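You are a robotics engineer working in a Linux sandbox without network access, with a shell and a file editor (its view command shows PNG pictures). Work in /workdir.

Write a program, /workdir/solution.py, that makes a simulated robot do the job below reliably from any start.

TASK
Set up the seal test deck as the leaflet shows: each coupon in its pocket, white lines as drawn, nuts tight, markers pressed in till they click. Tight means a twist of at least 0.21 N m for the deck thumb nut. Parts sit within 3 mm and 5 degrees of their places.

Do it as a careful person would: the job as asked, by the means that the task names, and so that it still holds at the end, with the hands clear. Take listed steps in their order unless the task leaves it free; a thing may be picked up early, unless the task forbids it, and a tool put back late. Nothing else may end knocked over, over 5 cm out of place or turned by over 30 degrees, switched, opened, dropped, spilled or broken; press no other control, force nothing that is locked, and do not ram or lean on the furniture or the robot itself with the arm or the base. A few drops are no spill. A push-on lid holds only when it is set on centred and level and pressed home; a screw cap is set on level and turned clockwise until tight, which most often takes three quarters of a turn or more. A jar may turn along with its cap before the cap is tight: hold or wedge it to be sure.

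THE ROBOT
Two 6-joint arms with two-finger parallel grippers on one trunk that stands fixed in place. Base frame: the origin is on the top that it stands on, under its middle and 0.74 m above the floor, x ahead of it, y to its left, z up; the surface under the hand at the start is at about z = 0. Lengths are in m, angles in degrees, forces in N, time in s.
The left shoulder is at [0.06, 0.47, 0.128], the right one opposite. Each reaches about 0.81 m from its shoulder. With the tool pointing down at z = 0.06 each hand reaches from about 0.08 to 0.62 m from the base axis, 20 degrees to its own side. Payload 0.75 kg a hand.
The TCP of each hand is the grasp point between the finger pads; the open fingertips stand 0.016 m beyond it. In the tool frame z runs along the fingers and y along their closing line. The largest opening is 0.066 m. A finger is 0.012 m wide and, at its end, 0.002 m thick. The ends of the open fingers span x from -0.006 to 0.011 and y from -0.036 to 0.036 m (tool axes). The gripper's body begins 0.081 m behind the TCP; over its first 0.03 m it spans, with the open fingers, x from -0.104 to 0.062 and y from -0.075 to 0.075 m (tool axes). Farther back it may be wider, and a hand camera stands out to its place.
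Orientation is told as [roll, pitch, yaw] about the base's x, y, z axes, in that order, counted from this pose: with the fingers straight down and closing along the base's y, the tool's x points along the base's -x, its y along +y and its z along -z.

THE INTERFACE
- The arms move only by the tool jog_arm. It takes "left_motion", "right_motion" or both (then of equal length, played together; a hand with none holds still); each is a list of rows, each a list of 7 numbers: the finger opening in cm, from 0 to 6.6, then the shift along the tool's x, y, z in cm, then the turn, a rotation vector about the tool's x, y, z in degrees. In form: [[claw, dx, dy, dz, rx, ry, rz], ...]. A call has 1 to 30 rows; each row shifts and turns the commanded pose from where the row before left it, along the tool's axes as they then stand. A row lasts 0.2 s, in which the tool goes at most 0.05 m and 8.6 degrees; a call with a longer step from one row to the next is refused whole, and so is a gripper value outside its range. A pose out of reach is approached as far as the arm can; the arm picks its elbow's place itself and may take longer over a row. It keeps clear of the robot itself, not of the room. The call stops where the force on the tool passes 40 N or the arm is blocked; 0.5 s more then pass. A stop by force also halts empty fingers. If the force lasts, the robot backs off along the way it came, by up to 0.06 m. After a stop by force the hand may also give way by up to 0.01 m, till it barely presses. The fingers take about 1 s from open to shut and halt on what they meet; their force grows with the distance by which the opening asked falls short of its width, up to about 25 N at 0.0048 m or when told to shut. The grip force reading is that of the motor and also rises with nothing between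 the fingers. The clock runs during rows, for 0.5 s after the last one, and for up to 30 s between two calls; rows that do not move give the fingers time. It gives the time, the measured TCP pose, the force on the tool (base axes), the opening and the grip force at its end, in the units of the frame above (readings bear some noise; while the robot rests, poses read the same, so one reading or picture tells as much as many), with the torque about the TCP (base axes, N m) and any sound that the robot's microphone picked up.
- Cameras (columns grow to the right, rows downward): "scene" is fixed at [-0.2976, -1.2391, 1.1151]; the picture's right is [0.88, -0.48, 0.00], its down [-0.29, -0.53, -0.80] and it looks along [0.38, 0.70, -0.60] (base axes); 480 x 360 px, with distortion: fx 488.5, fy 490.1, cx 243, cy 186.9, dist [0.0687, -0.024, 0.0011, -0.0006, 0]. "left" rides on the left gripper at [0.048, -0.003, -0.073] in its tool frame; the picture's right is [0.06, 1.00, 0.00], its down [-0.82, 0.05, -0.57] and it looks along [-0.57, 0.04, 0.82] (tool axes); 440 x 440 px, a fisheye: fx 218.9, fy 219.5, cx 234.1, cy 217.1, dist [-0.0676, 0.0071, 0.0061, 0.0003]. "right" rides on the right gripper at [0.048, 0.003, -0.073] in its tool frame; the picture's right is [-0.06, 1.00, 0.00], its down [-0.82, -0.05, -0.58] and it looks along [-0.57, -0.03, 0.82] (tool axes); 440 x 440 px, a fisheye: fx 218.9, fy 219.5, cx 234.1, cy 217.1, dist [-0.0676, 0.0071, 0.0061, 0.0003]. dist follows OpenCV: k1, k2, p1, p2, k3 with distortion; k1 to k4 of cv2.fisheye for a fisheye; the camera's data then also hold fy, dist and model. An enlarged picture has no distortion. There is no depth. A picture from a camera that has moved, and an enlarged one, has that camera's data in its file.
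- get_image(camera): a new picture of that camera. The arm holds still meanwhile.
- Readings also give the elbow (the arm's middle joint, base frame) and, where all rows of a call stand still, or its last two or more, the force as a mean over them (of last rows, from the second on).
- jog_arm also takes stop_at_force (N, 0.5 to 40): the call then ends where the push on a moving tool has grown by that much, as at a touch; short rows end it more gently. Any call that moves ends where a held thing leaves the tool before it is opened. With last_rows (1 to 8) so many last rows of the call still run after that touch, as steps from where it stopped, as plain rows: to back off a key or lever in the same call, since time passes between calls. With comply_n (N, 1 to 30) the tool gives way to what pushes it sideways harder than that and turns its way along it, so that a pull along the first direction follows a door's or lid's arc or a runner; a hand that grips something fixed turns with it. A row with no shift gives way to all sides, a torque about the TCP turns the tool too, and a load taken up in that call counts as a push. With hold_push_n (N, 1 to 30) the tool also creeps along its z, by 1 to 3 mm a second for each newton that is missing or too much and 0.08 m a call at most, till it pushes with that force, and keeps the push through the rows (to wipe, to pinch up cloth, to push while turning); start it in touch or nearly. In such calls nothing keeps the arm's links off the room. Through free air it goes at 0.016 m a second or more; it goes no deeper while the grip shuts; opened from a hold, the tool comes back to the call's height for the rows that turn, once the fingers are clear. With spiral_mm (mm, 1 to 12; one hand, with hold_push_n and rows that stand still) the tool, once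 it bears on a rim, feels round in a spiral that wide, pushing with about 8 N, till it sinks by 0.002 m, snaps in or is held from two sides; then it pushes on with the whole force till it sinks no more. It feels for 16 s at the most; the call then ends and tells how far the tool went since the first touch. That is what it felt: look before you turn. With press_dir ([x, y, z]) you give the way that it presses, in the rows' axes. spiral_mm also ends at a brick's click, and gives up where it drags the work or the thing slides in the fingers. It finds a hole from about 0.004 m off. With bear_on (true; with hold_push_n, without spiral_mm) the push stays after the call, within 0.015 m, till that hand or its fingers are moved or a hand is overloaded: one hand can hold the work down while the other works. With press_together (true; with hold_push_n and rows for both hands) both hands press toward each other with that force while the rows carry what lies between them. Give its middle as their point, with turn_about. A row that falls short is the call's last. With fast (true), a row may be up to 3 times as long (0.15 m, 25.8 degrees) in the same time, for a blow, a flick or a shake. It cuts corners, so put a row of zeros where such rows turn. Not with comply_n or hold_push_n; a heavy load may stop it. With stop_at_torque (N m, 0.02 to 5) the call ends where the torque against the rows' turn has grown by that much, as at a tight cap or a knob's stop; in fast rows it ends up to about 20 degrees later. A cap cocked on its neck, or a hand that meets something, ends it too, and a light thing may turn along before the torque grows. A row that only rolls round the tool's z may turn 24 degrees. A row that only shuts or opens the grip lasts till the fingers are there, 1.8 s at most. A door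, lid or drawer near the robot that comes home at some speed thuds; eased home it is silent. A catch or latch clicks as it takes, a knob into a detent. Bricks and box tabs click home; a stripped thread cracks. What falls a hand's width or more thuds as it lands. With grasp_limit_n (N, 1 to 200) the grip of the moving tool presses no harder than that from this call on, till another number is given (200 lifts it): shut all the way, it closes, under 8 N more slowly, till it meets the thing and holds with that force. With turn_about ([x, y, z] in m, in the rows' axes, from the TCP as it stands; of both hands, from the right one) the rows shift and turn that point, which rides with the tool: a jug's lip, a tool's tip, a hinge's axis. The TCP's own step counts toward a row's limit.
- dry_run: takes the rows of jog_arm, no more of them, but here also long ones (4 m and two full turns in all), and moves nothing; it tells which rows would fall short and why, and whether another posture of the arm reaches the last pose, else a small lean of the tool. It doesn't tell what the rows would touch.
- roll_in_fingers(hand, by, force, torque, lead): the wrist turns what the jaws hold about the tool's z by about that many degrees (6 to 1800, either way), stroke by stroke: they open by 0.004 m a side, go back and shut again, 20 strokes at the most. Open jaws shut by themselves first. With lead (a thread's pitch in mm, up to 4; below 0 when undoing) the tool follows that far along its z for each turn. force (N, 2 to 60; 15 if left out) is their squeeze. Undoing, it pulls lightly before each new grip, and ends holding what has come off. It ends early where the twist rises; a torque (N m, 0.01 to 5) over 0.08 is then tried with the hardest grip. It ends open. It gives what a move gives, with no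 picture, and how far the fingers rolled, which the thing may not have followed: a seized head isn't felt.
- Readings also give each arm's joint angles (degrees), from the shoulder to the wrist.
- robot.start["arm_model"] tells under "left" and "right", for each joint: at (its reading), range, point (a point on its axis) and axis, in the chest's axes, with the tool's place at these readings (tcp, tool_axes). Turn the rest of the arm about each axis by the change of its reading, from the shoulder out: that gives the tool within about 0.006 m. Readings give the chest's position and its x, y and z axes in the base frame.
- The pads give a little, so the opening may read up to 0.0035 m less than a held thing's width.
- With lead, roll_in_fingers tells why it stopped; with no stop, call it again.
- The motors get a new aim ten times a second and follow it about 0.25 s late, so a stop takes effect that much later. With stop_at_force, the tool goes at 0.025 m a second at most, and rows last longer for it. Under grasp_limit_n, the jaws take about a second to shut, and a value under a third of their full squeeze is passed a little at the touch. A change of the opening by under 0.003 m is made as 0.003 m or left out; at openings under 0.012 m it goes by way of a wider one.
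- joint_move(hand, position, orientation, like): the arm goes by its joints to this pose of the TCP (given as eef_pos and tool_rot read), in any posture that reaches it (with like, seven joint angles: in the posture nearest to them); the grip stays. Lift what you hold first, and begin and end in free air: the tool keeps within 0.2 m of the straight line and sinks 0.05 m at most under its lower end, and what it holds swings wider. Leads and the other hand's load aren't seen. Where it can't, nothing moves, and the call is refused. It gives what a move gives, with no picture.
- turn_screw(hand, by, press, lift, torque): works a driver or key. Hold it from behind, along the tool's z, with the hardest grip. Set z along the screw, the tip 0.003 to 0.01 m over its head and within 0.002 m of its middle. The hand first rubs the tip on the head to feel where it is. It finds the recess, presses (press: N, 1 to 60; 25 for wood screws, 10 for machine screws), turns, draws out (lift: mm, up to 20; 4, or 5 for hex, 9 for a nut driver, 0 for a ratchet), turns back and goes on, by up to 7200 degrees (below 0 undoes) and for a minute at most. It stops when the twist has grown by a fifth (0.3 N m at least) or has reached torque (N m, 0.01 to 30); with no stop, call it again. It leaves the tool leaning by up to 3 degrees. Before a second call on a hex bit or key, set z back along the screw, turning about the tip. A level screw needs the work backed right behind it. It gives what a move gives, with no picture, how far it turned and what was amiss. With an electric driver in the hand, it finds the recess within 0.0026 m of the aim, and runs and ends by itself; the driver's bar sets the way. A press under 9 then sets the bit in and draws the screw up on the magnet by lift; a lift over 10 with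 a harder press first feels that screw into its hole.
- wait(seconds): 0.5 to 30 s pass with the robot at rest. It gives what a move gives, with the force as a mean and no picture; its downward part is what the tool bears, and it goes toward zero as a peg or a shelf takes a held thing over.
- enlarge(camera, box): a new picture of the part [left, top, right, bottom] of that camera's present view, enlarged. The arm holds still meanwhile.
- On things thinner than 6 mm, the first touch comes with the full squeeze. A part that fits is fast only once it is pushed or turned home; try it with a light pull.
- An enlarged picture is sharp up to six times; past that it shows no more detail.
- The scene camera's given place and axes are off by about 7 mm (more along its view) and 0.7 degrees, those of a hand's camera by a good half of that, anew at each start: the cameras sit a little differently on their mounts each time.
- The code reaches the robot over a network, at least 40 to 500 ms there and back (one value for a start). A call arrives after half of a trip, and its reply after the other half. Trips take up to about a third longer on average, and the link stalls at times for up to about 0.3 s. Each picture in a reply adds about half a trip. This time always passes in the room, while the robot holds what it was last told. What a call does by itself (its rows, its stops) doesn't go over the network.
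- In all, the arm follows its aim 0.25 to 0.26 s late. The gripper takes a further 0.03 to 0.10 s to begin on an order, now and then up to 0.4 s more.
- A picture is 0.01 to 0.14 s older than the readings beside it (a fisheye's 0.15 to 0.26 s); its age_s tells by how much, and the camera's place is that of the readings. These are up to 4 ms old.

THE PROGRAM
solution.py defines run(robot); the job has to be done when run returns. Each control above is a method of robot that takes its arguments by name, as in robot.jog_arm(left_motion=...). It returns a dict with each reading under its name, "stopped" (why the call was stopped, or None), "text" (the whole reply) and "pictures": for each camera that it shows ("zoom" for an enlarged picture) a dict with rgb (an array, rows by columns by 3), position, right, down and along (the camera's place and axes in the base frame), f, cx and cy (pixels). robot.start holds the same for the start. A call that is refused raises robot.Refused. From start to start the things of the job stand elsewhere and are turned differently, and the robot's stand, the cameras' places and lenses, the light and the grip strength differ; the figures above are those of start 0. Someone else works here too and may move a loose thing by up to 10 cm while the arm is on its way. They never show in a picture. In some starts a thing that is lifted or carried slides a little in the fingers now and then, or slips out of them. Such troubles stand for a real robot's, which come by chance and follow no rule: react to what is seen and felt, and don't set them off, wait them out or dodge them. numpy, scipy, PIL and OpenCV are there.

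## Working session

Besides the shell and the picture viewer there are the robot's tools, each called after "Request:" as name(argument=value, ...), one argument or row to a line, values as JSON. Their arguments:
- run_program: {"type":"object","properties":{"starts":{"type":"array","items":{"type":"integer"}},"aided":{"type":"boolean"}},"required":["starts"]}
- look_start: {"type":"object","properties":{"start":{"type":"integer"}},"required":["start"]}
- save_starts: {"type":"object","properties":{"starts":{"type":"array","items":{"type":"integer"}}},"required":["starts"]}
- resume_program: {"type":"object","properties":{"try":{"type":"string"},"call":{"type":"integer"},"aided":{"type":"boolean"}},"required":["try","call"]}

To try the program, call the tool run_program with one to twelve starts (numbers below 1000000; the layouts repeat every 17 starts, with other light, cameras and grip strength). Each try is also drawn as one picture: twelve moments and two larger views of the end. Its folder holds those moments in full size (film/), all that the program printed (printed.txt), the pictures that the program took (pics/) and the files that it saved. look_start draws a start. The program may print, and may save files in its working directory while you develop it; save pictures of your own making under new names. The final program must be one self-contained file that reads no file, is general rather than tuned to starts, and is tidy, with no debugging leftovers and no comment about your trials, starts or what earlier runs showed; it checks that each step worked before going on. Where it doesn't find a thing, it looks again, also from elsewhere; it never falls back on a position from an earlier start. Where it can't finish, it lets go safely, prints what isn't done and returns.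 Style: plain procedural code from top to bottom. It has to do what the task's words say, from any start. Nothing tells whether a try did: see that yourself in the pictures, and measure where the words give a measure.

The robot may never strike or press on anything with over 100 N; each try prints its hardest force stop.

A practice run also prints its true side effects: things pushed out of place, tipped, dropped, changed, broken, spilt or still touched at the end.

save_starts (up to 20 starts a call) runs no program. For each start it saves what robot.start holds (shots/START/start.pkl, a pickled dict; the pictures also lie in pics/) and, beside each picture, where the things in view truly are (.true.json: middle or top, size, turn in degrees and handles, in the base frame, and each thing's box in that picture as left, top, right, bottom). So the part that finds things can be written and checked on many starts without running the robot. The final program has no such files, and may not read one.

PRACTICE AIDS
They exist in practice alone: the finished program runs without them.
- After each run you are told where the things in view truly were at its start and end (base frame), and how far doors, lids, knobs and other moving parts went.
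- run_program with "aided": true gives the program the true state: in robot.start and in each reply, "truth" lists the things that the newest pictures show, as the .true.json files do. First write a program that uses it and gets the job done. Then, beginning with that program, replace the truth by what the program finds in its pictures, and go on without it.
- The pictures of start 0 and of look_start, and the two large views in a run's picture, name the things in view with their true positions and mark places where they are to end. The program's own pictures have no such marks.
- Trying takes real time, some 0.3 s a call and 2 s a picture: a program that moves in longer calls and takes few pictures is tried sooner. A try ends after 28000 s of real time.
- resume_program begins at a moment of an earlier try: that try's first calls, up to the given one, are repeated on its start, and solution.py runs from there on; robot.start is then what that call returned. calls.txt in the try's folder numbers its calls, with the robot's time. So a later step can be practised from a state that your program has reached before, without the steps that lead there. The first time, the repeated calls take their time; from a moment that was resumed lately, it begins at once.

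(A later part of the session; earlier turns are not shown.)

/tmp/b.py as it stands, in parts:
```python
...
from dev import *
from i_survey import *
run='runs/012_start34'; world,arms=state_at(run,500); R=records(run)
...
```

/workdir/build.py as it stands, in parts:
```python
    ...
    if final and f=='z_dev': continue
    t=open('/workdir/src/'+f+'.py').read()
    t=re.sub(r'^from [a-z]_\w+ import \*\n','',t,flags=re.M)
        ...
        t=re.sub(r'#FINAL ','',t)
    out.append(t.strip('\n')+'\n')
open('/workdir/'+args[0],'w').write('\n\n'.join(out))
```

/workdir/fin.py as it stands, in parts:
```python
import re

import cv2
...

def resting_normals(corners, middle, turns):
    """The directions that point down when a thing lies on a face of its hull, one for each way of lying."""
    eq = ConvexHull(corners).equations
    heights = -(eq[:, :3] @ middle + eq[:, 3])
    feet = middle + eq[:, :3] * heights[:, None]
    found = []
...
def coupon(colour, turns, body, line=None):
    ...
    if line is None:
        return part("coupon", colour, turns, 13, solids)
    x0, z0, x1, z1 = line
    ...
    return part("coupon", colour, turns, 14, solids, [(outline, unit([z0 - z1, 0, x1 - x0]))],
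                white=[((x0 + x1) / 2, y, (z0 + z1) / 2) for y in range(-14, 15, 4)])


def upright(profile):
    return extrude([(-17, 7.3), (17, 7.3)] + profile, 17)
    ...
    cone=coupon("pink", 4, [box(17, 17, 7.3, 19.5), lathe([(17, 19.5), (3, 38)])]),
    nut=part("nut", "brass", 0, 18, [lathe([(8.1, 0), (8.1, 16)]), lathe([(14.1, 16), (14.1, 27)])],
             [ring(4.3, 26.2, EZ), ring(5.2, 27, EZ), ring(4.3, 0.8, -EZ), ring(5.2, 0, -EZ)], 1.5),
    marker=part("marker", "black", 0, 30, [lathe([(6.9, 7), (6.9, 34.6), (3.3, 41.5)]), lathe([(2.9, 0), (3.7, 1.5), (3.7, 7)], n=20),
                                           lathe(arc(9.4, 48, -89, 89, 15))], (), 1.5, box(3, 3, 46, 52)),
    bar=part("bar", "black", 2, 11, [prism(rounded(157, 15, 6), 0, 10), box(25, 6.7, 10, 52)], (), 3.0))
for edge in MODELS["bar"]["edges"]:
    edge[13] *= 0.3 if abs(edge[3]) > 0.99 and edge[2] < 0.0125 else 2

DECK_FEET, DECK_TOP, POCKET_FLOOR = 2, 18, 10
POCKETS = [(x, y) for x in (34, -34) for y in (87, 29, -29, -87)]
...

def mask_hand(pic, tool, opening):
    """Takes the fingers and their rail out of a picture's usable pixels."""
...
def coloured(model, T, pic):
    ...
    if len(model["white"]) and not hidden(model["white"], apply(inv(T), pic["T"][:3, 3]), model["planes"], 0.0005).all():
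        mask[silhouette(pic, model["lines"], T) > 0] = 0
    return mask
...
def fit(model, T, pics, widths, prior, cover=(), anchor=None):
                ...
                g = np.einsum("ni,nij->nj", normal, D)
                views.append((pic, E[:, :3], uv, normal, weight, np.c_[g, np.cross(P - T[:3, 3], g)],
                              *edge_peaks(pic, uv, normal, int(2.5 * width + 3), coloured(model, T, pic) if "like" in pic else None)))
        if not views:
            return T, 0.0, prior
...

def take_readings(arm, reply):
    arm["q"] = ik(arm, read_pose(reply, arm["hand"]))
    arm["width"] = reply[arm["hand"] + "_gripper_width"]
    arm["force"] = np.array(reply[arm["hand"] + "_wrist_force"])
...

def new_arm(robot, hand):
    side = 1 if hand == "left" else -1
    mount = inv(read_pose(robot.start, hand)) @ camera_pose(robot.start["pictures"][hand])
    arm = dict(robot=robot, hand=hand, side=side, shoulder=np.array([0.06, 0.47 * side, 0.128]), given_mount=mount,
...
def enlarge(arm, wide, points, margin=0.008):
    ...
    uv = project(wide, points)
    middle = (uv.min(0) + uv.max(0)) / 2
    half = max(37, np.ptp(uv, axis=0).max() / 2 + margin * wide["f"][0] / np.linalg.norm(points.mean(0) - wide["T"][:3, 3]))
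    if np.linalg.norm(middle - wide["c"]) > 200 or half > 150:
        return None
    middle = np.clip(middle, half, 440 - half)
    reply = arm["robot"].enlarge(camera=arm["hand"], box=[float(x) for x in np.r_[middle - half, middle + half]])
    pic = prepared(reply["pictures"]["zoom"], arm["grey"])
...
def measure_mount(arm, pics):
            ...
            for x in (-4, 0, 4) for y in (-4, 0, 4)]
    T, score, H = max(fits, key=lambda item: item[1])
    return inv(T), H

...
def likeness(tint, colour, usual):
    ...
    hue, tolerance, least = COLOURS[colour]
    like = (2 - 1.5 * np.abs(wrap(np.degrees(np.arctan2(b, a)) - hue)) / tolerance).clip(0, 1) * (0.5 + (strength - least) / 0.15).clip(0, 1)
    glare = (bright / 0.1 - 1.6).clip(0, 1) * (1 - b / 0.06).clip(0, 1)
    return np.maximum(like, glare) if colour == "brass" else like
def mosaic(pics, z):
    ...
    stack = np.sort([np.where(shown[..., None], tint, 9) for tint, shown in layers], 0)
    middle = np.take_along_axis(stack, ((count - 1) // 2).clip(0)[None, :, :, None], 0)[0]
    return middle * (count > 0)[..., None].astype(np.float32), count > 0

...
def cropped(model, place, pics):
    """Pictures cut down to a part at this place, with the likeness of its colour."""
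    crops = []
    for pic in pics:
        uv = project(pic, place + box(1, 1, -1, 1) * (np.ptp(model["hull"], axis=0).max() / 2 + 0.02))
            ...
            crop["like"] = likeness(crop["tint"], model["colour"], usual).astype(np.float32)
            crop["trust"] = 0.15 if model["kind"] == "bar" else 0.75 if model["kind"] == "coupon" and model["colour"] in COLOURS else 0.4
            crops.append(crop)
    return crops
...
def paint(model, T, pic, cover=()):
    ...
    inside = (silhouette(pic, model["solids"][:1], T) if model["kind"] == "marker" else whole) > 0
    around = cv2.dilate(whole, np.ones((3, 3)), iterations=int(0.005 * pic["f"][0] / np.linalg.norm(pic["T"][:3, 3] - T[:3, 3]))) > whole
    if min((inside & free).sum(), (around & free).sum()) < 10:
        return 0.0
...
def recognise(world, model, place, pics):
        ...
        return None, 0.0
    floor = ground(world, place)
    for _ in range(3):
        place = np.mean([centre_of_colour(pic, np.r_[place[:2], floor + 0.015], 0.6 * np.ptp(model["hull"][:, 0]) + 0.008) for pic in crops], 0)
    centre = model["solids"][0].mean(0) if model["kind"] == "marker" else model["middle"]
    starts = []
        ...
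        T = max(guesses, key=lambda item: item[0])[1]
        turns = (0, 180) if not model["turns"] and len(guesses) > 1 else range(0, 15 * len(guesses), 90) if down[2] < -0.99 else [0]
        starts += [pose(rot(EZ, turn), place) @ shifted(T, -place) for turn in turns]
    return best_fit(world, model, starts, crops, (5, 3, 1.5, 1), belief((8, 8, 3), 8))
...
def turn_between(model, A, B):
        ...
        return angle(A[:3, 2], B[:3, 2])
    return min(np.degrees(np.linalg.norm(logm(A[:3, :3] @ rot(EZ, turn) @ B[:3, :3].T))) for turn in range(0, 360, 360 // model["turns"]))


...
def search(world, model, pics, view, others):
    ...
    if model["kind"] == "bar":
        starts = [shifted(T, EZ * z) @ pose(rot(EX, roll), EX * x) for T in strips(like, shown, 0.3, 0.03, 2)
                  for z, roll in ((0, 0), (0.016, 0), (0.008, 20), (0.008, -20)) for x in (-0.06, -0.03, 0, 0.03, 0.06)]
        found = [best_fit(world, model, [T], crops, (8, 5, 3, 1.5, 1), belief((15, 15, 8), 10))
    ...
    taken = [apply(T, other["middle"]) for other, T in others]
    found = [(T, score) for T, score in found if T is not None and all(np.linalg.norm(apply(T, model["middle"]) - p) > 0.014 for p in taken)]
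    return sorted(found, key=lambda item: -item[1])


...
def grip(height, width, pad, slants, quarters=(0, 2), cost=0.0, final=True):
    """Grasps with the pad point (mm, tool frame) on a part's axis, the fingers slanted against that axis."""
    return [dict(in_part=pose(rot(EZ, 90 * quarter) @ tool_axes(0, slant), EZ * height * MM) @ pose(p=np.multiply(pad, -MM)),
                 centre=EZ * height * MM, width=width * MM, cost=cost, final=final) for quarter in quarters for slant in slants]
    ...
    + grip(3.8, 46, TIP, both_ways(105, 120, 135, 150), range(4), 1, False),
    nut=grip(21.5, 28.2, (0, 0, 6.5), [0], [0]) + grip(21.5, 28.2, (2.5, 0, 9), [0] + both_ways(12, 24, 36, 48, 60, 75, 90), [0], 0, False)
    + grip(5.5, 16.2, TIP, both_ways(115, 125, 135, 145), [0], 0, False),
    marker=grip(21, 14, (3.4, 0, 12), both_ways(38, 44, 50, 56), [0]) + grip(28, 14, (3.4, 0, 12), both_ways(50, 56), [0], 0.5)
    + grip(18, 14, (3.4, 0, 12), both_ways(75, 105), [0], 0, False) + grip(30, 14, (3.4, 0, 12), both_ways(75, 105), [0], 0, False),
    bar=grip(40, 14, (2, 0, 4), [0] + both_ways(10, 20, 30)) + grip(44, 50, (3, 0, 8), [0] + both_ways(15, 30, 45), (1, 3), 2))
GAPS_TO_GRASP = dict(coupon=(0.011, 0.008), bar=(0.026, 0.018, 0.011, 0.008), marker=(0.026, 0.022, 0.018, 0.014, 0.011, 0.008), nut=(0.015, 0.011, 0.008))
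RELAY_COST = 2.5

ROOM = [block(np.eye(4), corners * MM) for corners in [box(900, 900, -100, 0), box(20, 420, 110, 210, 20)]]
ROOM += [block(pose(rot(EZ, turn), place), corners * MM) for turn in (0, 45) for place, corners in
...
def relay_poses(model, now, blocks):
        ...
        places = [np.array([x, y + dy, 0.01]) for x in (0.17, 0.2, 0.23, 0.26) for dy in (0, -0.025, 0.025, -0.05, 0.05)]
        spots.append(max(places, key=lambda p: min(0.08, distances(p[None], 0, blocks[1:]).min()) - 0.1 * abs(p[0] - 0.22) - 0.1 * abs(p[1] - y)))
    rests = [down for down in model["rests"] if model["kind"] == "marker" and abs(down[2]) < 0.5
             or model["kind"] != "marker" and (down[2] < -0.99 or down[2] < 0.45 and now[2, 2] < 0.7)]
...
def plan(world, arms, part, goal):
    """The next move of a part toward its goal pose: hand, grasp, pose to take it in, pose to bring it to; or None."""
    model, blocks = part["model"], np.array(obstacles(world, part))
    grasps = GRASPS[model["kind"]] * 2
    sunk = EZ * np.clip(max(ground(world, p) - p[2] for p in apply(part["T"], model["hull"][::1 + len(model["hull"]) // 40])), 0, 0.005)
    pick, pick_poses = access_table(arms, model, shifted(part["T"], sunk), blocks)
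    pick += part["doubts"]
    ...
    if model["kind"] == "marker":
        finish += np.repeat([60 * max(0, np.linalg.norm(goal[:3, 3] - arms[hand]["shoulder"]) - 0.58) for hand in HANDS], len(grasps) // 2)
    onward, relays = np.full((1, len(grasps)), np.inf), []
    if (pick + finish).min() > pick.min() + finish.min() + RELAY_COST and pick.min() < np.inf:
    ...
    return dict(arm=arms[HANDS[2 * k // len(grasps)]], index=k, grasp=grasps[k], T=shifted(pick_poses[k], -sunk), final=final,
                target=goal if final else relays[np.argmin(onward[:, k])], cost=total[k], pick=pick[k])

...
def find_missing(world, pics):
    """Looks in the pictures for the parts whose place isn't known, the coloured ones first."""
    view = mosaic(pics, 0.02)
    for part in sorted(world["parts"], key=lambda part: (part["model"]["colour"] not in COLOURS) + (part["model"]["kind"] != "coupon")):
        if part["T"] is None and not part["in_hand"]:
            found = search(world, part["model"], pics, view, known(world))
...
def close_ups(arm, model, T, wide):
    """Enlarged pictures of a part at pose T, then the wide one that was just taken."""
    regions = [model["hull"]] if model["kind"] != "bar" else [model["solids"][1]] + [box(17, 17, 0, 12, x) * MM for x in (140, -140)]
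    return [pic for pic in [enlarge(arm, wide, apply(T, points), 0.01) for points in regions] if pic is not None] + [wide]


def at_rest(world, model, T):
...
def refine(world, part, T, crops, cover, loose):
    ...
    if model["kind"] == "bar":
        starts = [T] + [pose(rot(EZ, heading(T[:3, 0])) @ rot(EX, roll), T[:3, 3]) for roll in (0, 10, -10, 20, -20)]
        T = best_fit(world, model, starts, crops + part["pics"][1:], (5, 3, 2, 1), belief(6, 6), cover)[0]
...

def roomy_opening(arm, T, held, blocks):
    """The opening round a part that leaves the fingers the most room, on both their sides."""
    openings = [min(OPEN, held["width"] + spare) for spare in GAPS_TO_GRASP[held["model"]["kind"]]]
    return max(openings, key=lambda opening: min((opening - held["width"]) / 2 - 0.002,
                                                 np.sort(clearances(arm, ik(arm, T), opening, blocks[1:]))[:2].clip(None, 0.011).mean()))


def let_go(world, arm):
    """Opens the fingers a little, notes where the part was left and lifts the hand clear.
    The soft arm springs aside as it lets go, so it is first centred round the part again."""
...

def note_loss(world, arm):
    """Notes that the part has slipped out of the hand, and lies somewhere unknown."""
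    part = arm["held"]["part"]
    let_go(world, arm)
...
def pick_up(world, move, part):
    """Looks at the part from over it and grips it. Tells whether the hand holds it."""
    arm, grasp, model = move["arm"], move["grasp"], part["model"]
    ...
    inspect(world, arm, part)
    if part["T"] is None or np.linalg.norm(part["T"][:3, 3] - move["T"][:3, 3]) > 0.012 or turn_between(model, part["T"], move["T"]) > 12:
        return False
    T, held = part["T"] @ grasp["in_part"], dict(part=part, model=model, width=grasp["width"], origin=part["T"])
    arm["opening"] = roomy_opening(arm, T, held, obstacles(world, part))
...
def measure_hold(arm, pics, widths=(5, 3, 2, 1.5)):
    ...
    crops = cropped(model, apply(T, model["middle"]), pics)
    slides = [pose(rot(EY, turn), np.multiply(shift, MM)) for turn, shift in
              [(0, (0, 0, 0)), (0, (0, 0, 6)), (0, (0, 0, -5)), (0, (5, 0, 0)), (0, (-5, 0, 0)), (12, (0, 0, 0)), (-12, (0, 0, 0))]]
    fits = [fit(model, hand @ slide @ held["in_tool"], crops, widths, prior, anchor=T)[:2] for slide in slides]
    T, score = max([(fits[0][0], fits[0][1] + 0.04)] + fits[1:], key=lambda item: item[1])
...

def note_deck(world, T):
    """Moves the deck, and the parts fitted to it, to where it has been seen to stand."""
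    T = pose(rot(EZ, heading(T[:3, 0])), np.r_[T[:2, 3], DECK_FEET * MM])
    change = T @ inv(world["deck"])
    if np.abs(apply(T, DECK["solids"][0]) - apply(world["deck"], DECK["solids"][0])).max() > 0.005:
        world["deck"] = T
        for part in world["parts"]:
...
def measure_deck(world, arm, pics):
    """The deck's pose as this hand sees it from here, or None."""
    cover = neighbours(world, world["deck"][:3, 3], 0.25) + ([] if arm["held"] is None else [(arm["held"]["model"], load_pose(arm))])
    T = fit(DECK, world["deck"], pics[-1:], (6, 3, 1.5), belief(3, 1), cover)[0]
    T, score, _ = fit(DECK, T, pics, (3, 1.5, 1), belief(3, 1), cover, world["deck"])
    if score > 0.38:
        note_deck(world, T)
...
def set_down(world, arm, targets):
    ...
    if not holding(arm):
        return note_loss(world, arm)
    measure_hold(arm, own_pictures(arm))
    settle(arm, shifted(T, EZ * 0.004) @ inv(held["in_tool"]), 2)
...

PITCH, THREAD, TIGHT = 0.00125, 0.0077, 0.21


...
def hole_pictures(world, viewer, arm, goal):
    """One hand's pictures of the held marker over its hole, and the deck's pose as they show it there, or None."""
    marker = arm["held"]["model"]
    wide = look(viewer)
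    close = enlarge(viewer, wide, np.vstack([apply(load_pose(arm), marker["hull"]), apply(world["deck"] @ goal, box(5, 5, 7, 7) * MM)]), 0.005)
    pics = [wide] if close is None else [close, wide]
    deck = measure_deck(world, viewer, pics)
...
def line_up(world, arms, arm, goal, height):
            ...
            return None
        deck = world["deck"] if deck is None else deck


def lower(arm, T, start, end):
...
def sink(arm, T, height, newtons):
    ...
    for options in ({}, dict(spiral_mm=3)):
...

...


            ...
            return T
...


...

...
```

```bash
cd /workdir && export OMP_NUM_THREADS=1 OPENBLAS_NUM_THREADS=1 && python3 - <<'E'
from ed import *
import re
sub('a_geom','import re\n','''"""Sets up the seal test deck as its leaflet shows: coupons, clamp bar, thumb nuts, markers.

Both hands first look at the deck from many sides, which gives its pose and the errors of the joints and cameras, and
then look the table over for the parts. Things are measured by fitting the edges of their shapes to the pictures.
Each part is looked at again before it is gripped, set down and gripped anew where one grasp won't do, lined up with
the deck in a picture of both, fitted by feel, and checked before the next one is fetched.

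A pose is a 4 x 4 matrix in the base frame. The state is kept in plain dicts:
  arm    its readings, its measured errors and what it holds
  part   its model, its pose T (None while that isn't known) and whether it is done
  world  the poses of the deck and the furniture, and the parts
"""
import re
''')
# shapes
sub('b_shapes','''def resting_normals(corners, middle, turns):''','''def resting_normals(corners, centre, turns):''')
sub('b_shapes','''    heights = -(eq[:, :3] @ middle + eq[:, 3])
    feet = middle + eq''','''    heights = -(eq[:, :3] @ centre + eq[:, 3])
    feet = centre + eq''')
swap('b_shapes','part','''
def loose_part(kind, colour, turns, height, solids, drawings=(), spacing=2.0, white=()):
    """A part's model. It looks alike in so many turns about its z (0: in all); height is that of its centre of mass."""
    corners = np.vstack(solids)
    patches = solids[2:] if kind == "marker" else [outline for outline, _ in drawings if kind == "coupon"]
    return shape(solids, drawings, spacing, kind=kind, colour=colour, turns=turns, middle=EZ * height * MM,
                 hull=corners[ConvexHull(corners).vertices] * MM, rests=resting_normals(corners, EZ * height, turns),
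                 white=np.reshape(white, (-1, 3)) * MM, white_patches=[np.array(patch) * MM for patch in patches])
''')
sub('c_vision','model["lines"]','model["white_patches"]')
sub('b_shapes','return part("coupon"','return loose_part("coupon"',0)
sub('b_shapes','''                white=[((x0''','''                      white=[((x0''')
sub('b_shapes','upright(','profiled(',0)
sub('b_shapes','''    nut=part("nut", "brass", 0, 18, [lathe([(8.1, 0), (8.1, 16)]), lathe([(14.1, 16), (14.1, 27)])],
             [ring(''','''    nut=loose_part("nut", "brass", 0, 18, [lathe([(8.1, 0), (8.1, 16)]), lathe([(14.1, 16), (14.1, 27)])],
                   [ring(''')
sub('b_shapes','''    marker=part("marker", "black", 0, 30, [lathe([(6.9, 7), (6.9, 34.6), (3.3, 41.5)]), lathe([(2.9, 0), (3.7, 1.5), (3.7, 7)], n=20),
                                           lathe(arc(9.4, 48, -89, 89, 15))], (), 1.5, box(3, 3, 46, 52)),
    bar=part(''','''    marker=loose_part("marker", "black", 0, 30,
                      [lathe([(6.9, 7), (6.9, 34.6), (3.3, 41.5)]), lathe([(2.9, 0), (3.7, 1.5), (3.7, 7)], n=20),
                       lathe(arc(9.4, 48, -89, 89, 15))], (), 1.5, box(3, 3, 46, 52)),
    bar=loose_part(''')
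sub('b_shapes','''for edge in MODELS["bar"]["edges"]:''','''
# The bar's long edges say nothing of where it lies lengthwise, so they weigh less than its ends and its grip.
for edge in MODELS["bar"]["edges"]:''')
sub('b_shapes','''DECK_FEET, DECK_TOP''','''# The deck's frame has x away from its label and y to the left.
DECK_FEET, DECK_TOP''')
# vision
swap('c_vision','mask_hand','''
def mask_hand(pic, T, opening):
    """Takes the fingers and their rail, with the tool at pose T, out of a picture's usable pixels."""
    levels = np.linspace(16, -68, 13)
    solids = [np.array(finger_section(a, opening, side) + finger_section(b, opening, side)) * MM
              for side in (1, -1) for a, b in zip(levels, levels[1:])]
    solids += [box(21, 8, -80, -64, 0, y) * MM for y in range(-72, 73, 16)]
    ahead = [s for s in solids if apply(inv(pic["T"]) @ T, s)[:, 2].min() > 0.004]
    pic["free"][silhouette(pic, ahead, T, 2 + int(pic["f"][0] / 160)) > 0] = 0
''')
sub('c_vision','''                views.append((pic, E[:, :3], uv, normal, weight, np.c_[g, np.cross(P - T[:3, 3], g)],
                              *edge_peaks(pic, uv, normal, int(2.5 * width + 3), coloured(model, T, pic) if "like" in pic else None)))
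''','''                mask = coloured(model, T, pic) if "like" in pic else None
                offset, strength = edge_peaks(pic, uv, normal, int(2.5 * width + 3), mask)
                views.append((pic, E[:, :3], uv, normal, weight, np.c_[g, np.cross(P - T[:3, 3], g)], offset, strength))
''')
# arm
sub('d_arm','''    middle = (uv.min(0) + uv.max(0)) / 2''','''    centre = (uv.min(0) + uv.max(0)) / 2''')
sub('d_arm','''norm(middle - wide["c"])''','''norm(centre - wide["c"])''')
sub('d_arm','''    middle = np.clip(middle, half, 440 - half)''','''    centre = np.clip(centre, half, 440 - half)''')
sub('d_arm','''np.r_[middle - half, middle + half]''','''np.r_[centre - half, centre + half]''')
sub('d_arm','''def take_readings(arm, reply):
''','''def take_readings(arm, reply):
    """Notes a reply's readings, and whether a catch was last heard to take or to let go."""
''')
sub('d_arm','''def new_arm(robot, hand):
''','''def new_arm(robot, hand):
    """An arm's state. Offsets are the joints' errors; slack is by how much their command leads them against friction."""
''')
# calibration
sub('f_calib','''    T, score, H = max(fits, key=lambda item: item[1])
    log("mount", arm["hand"], np.round(T[:3, 3] / MM, 1), np.round(np.degrees(logm(T[:3, :3])), 2), round(score, 2))  #DEV''','''    T, _, H = max(fits, key=lambda item: item[1])
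    log("mount", arm["hand"], np.round(T[:3, 3] / MM, 1), np.round(np.degrees(logm(T[:3, :3])), 2), round(_, 2))  #DEV''')
# finding
sub('g_find','''    like = (2 - 1.5 * np.abs(wrap(np.degrees(np.arctan2(b, a)) - hue)) / tolerance).clip(0, 1) * (0.5 + (strength - least) / 0.15).clip(0, 1)
''','''    off_hue = np.abs(wrap(np.degrees(np.arctan2(b, a)) - hue))
    like = (2 - 1.5 * off_hue / tolerance).clip(0, 1) * (0.5 + (strength - least) / 0.15).clip(0, 1)
''')
sub('g_find','''    middle = np.take_along_axis(stack''','''    median = np.take_along_axis(stack''')
sub('g_find','''    return middle * (count''','''    return median * (count''')
sub('g_find','''    """Pictures cut down to a part at this place, with the likeness of its colour."""
    crops = []
''','''    """Pictures cut down to a part at this place, with the likeness of its colour and how far that can be trusted."""
    crops, trust = [], 0.4 if model["colour"] == "white" else dict(coupon=0.75, nut=0.4, marker=0.4, bar=0.15)[model["kind"]]
''')
sub('g_find','''            crop["trust"] = 0.15 if model["kind"] == "bar" else 0.75 if model["kind"] == "coupon" and model["colour"] in COLOURS else 0.4
            crops.append(crop)''','''            crops.append(dict(crop, trust=trust))''')
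sub('g_find','''    around = cv2.dilate(whole, np.ones((3, 3)), iterations=int(0.005 * pic["f"][0] / np.linalg.norm(pic["T"][:3, 3] - T[:3, 3]))) > whole
''','''    margin = int(0.005 * pic["f"][0] / np.linalg.norm(pic["T"][:3, 3] - T[:3, 3]))
    around = cv2.dilate(whole, np.ones((3, 3)), iterations=margin) > whole
''')
sub('g_find','''    floor = ground(world, place)
    for _ in range(3):
        place = np.mean([centre_of_colour(pic, np.r_[place[:2], floor + 0.015], 0.6 * np.ptp(model["hull"][:, 0]) + 0.008) for pic in crops], 0)
''','''    floor, radius = ground(world, place), 0.6 * np.ptp(model["hull"][:, 0]) + 0.008
    for _ in range(3):
        place = np.mean([centre_of_colour(pic, np.r_[place[:2], floor + 0.015], radius) for pic in crops], 0)
''')
sub('g_find','''        turns = (0, 180) if not model["turns"] and len(guesses) > 1 else range(0, 15 * len(guesses), 90) if down[2] < -0.99 else [0]
''','''        if down[2] < -0.99:
            turns = range(0, 15 * len(guesses), 90)
        else:
            turns = (0, 180) if not model["turns"] and len(guesses) > 1 else [0]
''')
sub('g_find','''    return min(np.degrees(np.linalg.norm(logm(A[:3, :3] @ rot(EZ, turn) @ B[:3, :3].T))) for turn in range(0, 360, 360 // model["turns"]))
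''','''    turns = [logm(A[:3, :3] @ rot(EZ, turn) @ B[:3, :3].T) for turn in range(0, 360, 360 // model["turns"])]
    return np.degrees(np.linalg.norm(turns, axis=1).min())
''')
sub('g_find','''pose(rot(EX, roll), EX * x)''','''pose(rot(EX, tilt), EX * x)''')
sub('g_find','''for z, roll in''','''for z, tilt in''')
sub('g_find','''    found = [(T, score) for T, score in found if T is not None and all(np.linalg.norm(apply(T, model["middle"]) - p) > 0.014 for p in taken)]
''','''    found = [(T, score) for T, score in found
             if T is not None and all(np.linalg.norm(apply(T, model["middle"]) - p) > 0.014 for p in taken)]
''')
# planning
sub('h_plan','''    """Grasps with the pad point (mm, tool frame) on a part's axis, the fingers slanted against that axis."""''',
 '''    """Grasps with the pad point (mm, tool frame) on a part's axis, the fingers slanted against that axis.
    A part can be fitted from a final grasp; the others only serve to set it down another way."""''')
sub('h_plan','''    nut=grip(21.5, 28.2, (0, 0, 6.5), [0], [0]) + grip(''','''    nut=grip(21.5, 28.2, (0, 0, 6.5), [0], [0])
    + grip(''')
sub('h_plan','''    marker=grip(21, 14, (3.4, 0, 12), both_ways(38, 44, 50, 56), [0]) + grip(28, 14, (3.4, 0, 12), both_ways(50, 56), [0], 0.5)
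    + grip(18, 14, (3.4, 0, 12), both_ways(75, 105), [0], 0, False) + grip(30''','''    marker=grip(21, 14, (3.4, 0, 12), both_ways(38, 44, 50, 56), [0])
    + grip(28, 14, (3.4, 0, 12), both_ways(50, 56), [0], 0.5)
    + grip(18, 14, (3.4, 0, 12), both_ways(75, 105), [0], 0, False)
    + grip(30''')
sub('h_plan','''    bar=grip(40, 14, (2, 0, 4), [0] + both_ways(10, 20, 30)) + grip(''','''    bar=grip(40, 14, (2, 0, 4), [0] + both_ways(10, 20, 30))
    + grip(''')
sub('h_plan','''bar=(0.026, 0.018, 0.011, 0.008), marker=(0.026, 0.022, 0.018, 0.014, 0.011, 0.008), nut=(0.015, 0.011, 0.008))''',
 '''nut=(0.015, 0.011, 0.008), bar=(0.026, 0.018, 0.011, 0.008),
                     marker=(0.026, 0.022, 0.018, 0.014, 0.011, 0.008))''')
sub('h_plan','''ROOM = [block(np.eye(4)''','''# The table and the robot's own body; and where the hands keep out till the furniture has been seen.
ROOM = [block(np.eye(4)''')
sub('h_plan','''        spots.append(max(places, key=lambda p: min(0.08, distances(p[None], 0, blocks[1:]).min()) - 0.1 * abs(p[0] - 0.22) - 0.1 * abs(p[1] - y)))
''','''        rooms = [min(0.08, distances(p[None], 0, blocks[1:]).min()) - 0.1 * np.abs(p[:2] - (0.22, y)).sum() for p in places]
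        spots.append(places[np.argmax(rooms)])
''')
sub('h_plan','''    """The next move of a part toward its goal pose: hand, grasp, pose to take it in, pose to bring it to; or None."""''',
 '''    """The next move of a part toward its goal pose: hand, grasp, pose to take it in, pose to bring it to; or None.
    It may go by way of two poses on the table. A marker is best pressed in by an arm that isn't stretched."""''')
sub('h_plan','''    sunk = EZ * np.clip(max(ground(world, p) - p[2] for p in apply(part["T"], model["hull"][::1 + len(model["hull"]) // 40])), 0, 0.005)
''','''    corners = apply(part["T"], model["hull"][::1 + len(model["hull"]) // 40])
    sunk = EZ * np.clip(max(ground(world, p) - p[2] for p in corners), 0, 0.005)
''')
sub('h_plan','''        finish += np.repeat([60 * max(0, np.linalg.norm(goal[:3, 3] - arms[hand]["shoulder"]) - 0.58) for hand in HANDS], len(grasps) // 2)
''','''        stretch = [max(0, np.linalg.norm(goal[:3, 3] - arms[hand]["shoulder"]) - 0.58) for hand in HANDS]
        finish += 60 * np.repeat(stretch, len(grasps) // 2)
''')
sub('h_plan',''', cost=total[k], pick=pick[k])''',''', cost=total[k])''')
# survey
sub('i_survey','''    """Looks in the pictures for the parts whose place isn't known, the coloured ones first."""
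    view = mosaic(pics, 0.02)
    for part in sorted(world["parts"], key=lambda part: (part["model"]["colour"] not in COLOURS) + (part["model"]["kind"] != "coupon")):
''','''    """Looks in the pictures for the parts whose place isn't known, the plainest to see first."""
    def difficulty(part):
        return (part["model"]["colour"] not in COLOURS) + (part["model"]["kind"] != "coupon")

    view = mosaic(pics, 0.02)
    for part in sorted(world["parts"], key=difficulty):
''')
sub('i_survey','''    regions = [model["hull"]] if model["kind"] != "bar" else [model["solids"][1]] + [box(17, 17, 0, 12, x) * MM for x in (140, -140)]
''','''    regions = [model["hull"]]
    if model["kind"] == "bar":
        regions = [model["solids"][1]] + [box(17, 17, 0, 12, x) * MM for x in (140, -140)]
''')
sub('i_survey','''@ rot(EX, roll), T[:3, 3]) for roll in''','''@ rot(EX, tilt), T[:3, 3]) for tilt in''')
# moving
swap('j_move','roomy_opening','''
def roomy_opening(arm, T, held, blocks):
    """The opening round a part that leaves the fingers the most room, on both their sides."""
    def room(opening):
        outside = np.sort(clearances(arm, ik(arm, T), opening, blocks[1:]))[:2].clip(None, 0.011).mean()
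        return min((opening - held["width"]) / 2 - 0.002, outside)

    return max([min(OPEN, held["width"] + spare) for spare in GAPS_TO_GRASP[held["model"]["kind"]]], key=room)
''')
sub('j_move','''    """Looks at the part from over it and grips it. Tells whether the hand holds it."""''','''    """Looks at the part from over it and grips it, unless it lies otherwise than planned. Tells whether the hand holds it."""''')
sub('j_move','''    if part["T"] is None or np.linalg.norm(part["T"][:3, 3] - move["T"][:3, 3]) > 0.012 or turn_between(model, part["T"], move["T"]) > 12:
        return False
''','''    if part["T"] is None:
        return False
    if np.linalg.norm(part["T"][:3, 3] - move["T"][:3, 3]) > 0.012 or turn_between(model, part["T"], move["T"]) > 12:
        return False
''')
sub('j_move','''    slides = [pose(rot(EY, turn), np.multiply(shift, MM)) for turn, shift in
              [(0, (0, 0, 0)), (0, (0, 0, 6)), (0, (0, 0, -5)), (0, (5, 0, 0)), (0, (-5, 0, 0)), (12, (0, 0, 0)), (-12, (0, 0, 0))]]
''','''    slides = [pose(p=shift * MM) for shift in (0 * EZ, 6 * EZ, -5 * EZ, 5 * EX, -5 * EX)]
    slides += [pose(rot(EY, turn)) for turn in (12, -12)]
''')
sub('j_move','''    cover = neighbours(world, world["deck"][:3, 3], 0.25) + ([] if arm["held"] is None else [(arm["held"]["model"], load_pose(arm))])
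''','''    cover = neighbours(world, world["deck"][:3, 3], 0.25)
    if arm["held"] is not None:
        cover.append((arm["held"]["model"], load_pose(arm)))
''')
# fitting
sub('k_fit','''def where(arm, T, word=""):  #DEV
    d = gap(T, load_pose(arm))  #DEV
    log("  at", word, np.round(d[:3] / MM, 1), np.round(np.degrees(d[3:]), 1), arm["force"], arm["width"])  #DEV
''','''def where(arm, T, word=""):  #DEV
    d = gap(T, load_pose(arm))  #DEV
    log("  at", word, np.round(d[:3] / MM, 1), np.round(np.degrees(d[3:]), 1), arm["force"], arm["width"])  #DEV
''')
sub('k_fit','''    marker = arm["held"]["model"]
    wide = look(viewer)
    close = enlarge(viewer, wide, np.vstack([apply(load_pose(arm), marker["hull"]), apply(world["deck"] @ goal, box(5, 5, 7, 7) * MM)]), 0.005)
''','''    marker, hole = arm["held"]["model"], apply(world["deck"] @ goal, box(5, 5, 7, 7) * MM)
    wide = look(viewer)
    close = enlarge(viewer, wide, np.vstack([apply(load_pose(arm), marker["hull"]), hole]), 0.005)
''')
sub('k_fit','''    """Presses the held part lightly, then feels round for the way in, while it stands higher than this. Tells whether it is in."""''',
 '''    """Presses the held part lightly, then feels round for the way in, while it stands higher than this.
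    Tells whether it is in."""''')
sub('k_fit','''            travel(arm, over(arm, pose(rot(EZ, 25), left_at[:3, 3]) @ shifted(tool(arm), -left_at[:3, 3]), 0.02), obstacles(world))
''','''            turned = pose(rot(EZ, 25), left_at[:3, 3]) @ shifted(tool(arm), -left_at[:3, 3])
            travel(arm, over(arm, turned, 0.02), obstacles(world))
''')
sub('k_fit','''PITCH, THREAD, TIGHT = 0.00125, 0.0077, 0.21
''','''# A stud's pitch, the height over its seat at which a nut meets the thread, and the twist (N m) that is tight.
PITCH, THREAD, TIGHT = 0.00125, 0.0077, 0.21
''')
sub('k_fit','''INSERTS = dict(coupon=(insert_coupon, 0.028), bar=(insert_bar, 0.046), nut=(insert_nut, 0.03), marker=(insert_marker, 0.02))
''','''# How each kind of part is put in, and the height at which it is lined up.
INSERTS = dict(coupon=(insert_coupon, 0.028), bar=(insert_bar, 0.046), nut=(insert_nut, 0.03), marker=(insert_marker, 0.02))
''')
sub('k_fit','''        glide(arm, lifted(arm, T, hover), 0.01)
''','''        glide(arm, lifted(arm, T, hover), 0.01)
    return None
''')
sub('k_fit','''        deck = world["deck"] if deck is None else deck
''','''        deck = world["deck"] if deck is None else deck
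    return None
''')
sub('k_fit','''(0.015, 0.006, 20)).all():
                return T
''','''(0.015, 0.006, 20)).all():
                return T
    return None
''')
sub('m_main','''        return print("The deck was not found.")
''','''        print("The deck was not found.")
        return
''')
sub('j_move','''        return note_loss(world, arm)
''','''        note_loss(world, arm)
        return
''')
sub('j_move','''        note_deck(world, T)
        return T


def seek''','''        note_deck(world, T)
        return T
    return None


def seek''')
s=open('build.py').read()
s=s.replace("    out.append(t.strip","    t=re.sub(r'\\n{4,}','\\n\\n\\n',t)\n    out.append(t.strip")
open('build.py','w').write(s)
E
python3 build.py --final fin.py a_geom z_dev b_shapes c_vision d_arm e_ways f_calib g_find h_plan i_survey j_move k_fit m_main && awk 'length>125{print NR": "length": "$0}' fin.py | cut -c1-170; python3 - <<'E'
import sys,importlib.util,numpy as np,subprocess,os
# the models and grasps must be as before
os.makedirs('/tmp/o',exist_ok=True)
b=open('/workdir/build.py').read().replace('/workdir/src/','/workdir/old/src_1130/')
open('/tmp/o/b.py','w').write(b)
subprocess.run('python3 /tmp/o/b.py --final old/fin_1130.py a_geom z_dev b_shapes c_vision d_arm e_ways f_calib g_find h_plan i_survey j_move k_fit m_main',shell=True)
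sys.path[:0]=['/workdir','/workdir/old']
import fin, fin_1130 as o
def same(a,b):
    if isinstance(a,dict): return all(same(a[k],b[k if k in b else 'lines']) for k in a)
    if isinstance(a,(list,tuple)): return len(a)==len(b) and all(same(x,y) for x,y in zip(a,b))
    if isinstance(a,np.ndarray): return np.allclose(a,b)
    return a==b
print([same(getattr(fin,k),getattr(o,k)) for k in ('MODELS','GRASPS','GAPS_TO_GRASP','DECK','STEPS')])
E
```

```text
224: 129: DECK = shape([prism(rounded(78, 165, 6.5), -DECK_FEET, 17.7)] + [lathe([(4, 18), (4, 38), (3, 39)], x, y, 16) for x, y in STUDS],
226: 129:              + [(rect(h, h, z, x, y), EZ) for x, y in POCKETS for h, z in ((24.6, DECK_TOP), (23.4, 16.8), (23.4, POCKET_FLOOR))]
450: 127:                  np.degrees([np.arctan2(W[1, 0], -W[2, 0]), np.arccos(np.clip(W[0, 0], -1, 1)), np.arctan2(W[0, 1], W[0, 2])])]
610: 128: FINGER_POINTS = np.array([p for z in (16, 13, 9, 5, 0, -6, -12, -19, -27, -35, -46, -57) for p in finger_section(z, 0, 1)]) * MM
649: 126:     load = np.zeros((0, 3)) if arm["held"] is None else apply(arm["held"]["in_tool"], arm["held"]["model"]["edges"][::12, :3])
675: 129:     links = [block(pose(swing(EZ, b - a), a), box(45, 45, -45, 350) * MM) for a, b in ((arm["shoulder"], elbow), (elbow, wrist))]
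953: 127:         crop = dict(pic, c=pic["c"] - [u0, v0], **{key: pic[key][v0:v1, u0:u1] for key in ("rgb", "gx", "gy", "tint", "free")})
963: 126:     probes, found = place + lattice((-1, 1), (-1, 1), (0, 0), 1) / MM * min(np.ptp(model["hull"], axis=0).max() / 2, 0.04), []
970: 126:             found.append((clear.mean() ** 2 * np.sqrt(unit(eye - place)[2]) * pic["f"][0] / np.linalg.norm(eye - place), pic))
1091: 128:                  centre=EZ * height * MM, width=width * MM, cost=cost, final=final) for quarter in quarters for slant in slants]
1212: 126:     return dict(arm=arms[HANDS[2 * k // len(grasps)]], index=k, grasp=grasps[k], T=shifted(pick_poses[k], -sunk), final=final,
1296: 126:     rest = min([rot(EZ, heading(down) - heading(rest)) @ rest for rest in model["rests"]], key=lambda rest: angle(rest, down))
1305: 128:     """The pose of a part that seems to hover, moved away from the eye toward its support: pictures tell distance least well."""
1402: 126:     """Looks at the part from over it and grips it, unless it lies otherwise than planned. Tells whether the hand holds it."""
1496: 129:     """Creeps down till the tool pushes with so many newtons. The soft arm pushes outward then, so it is sent a little inward."""
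[True, True, True, True, True]
```

```bash
cd /workdir && export OMP_NUM_THREADS=1 OPENBLAS_NUM_THREADS=1 && ./mk.sh && grep -c "RESUME = None" solution.py && grep -c nut_yaw solution.py
```

```text
1
0
```

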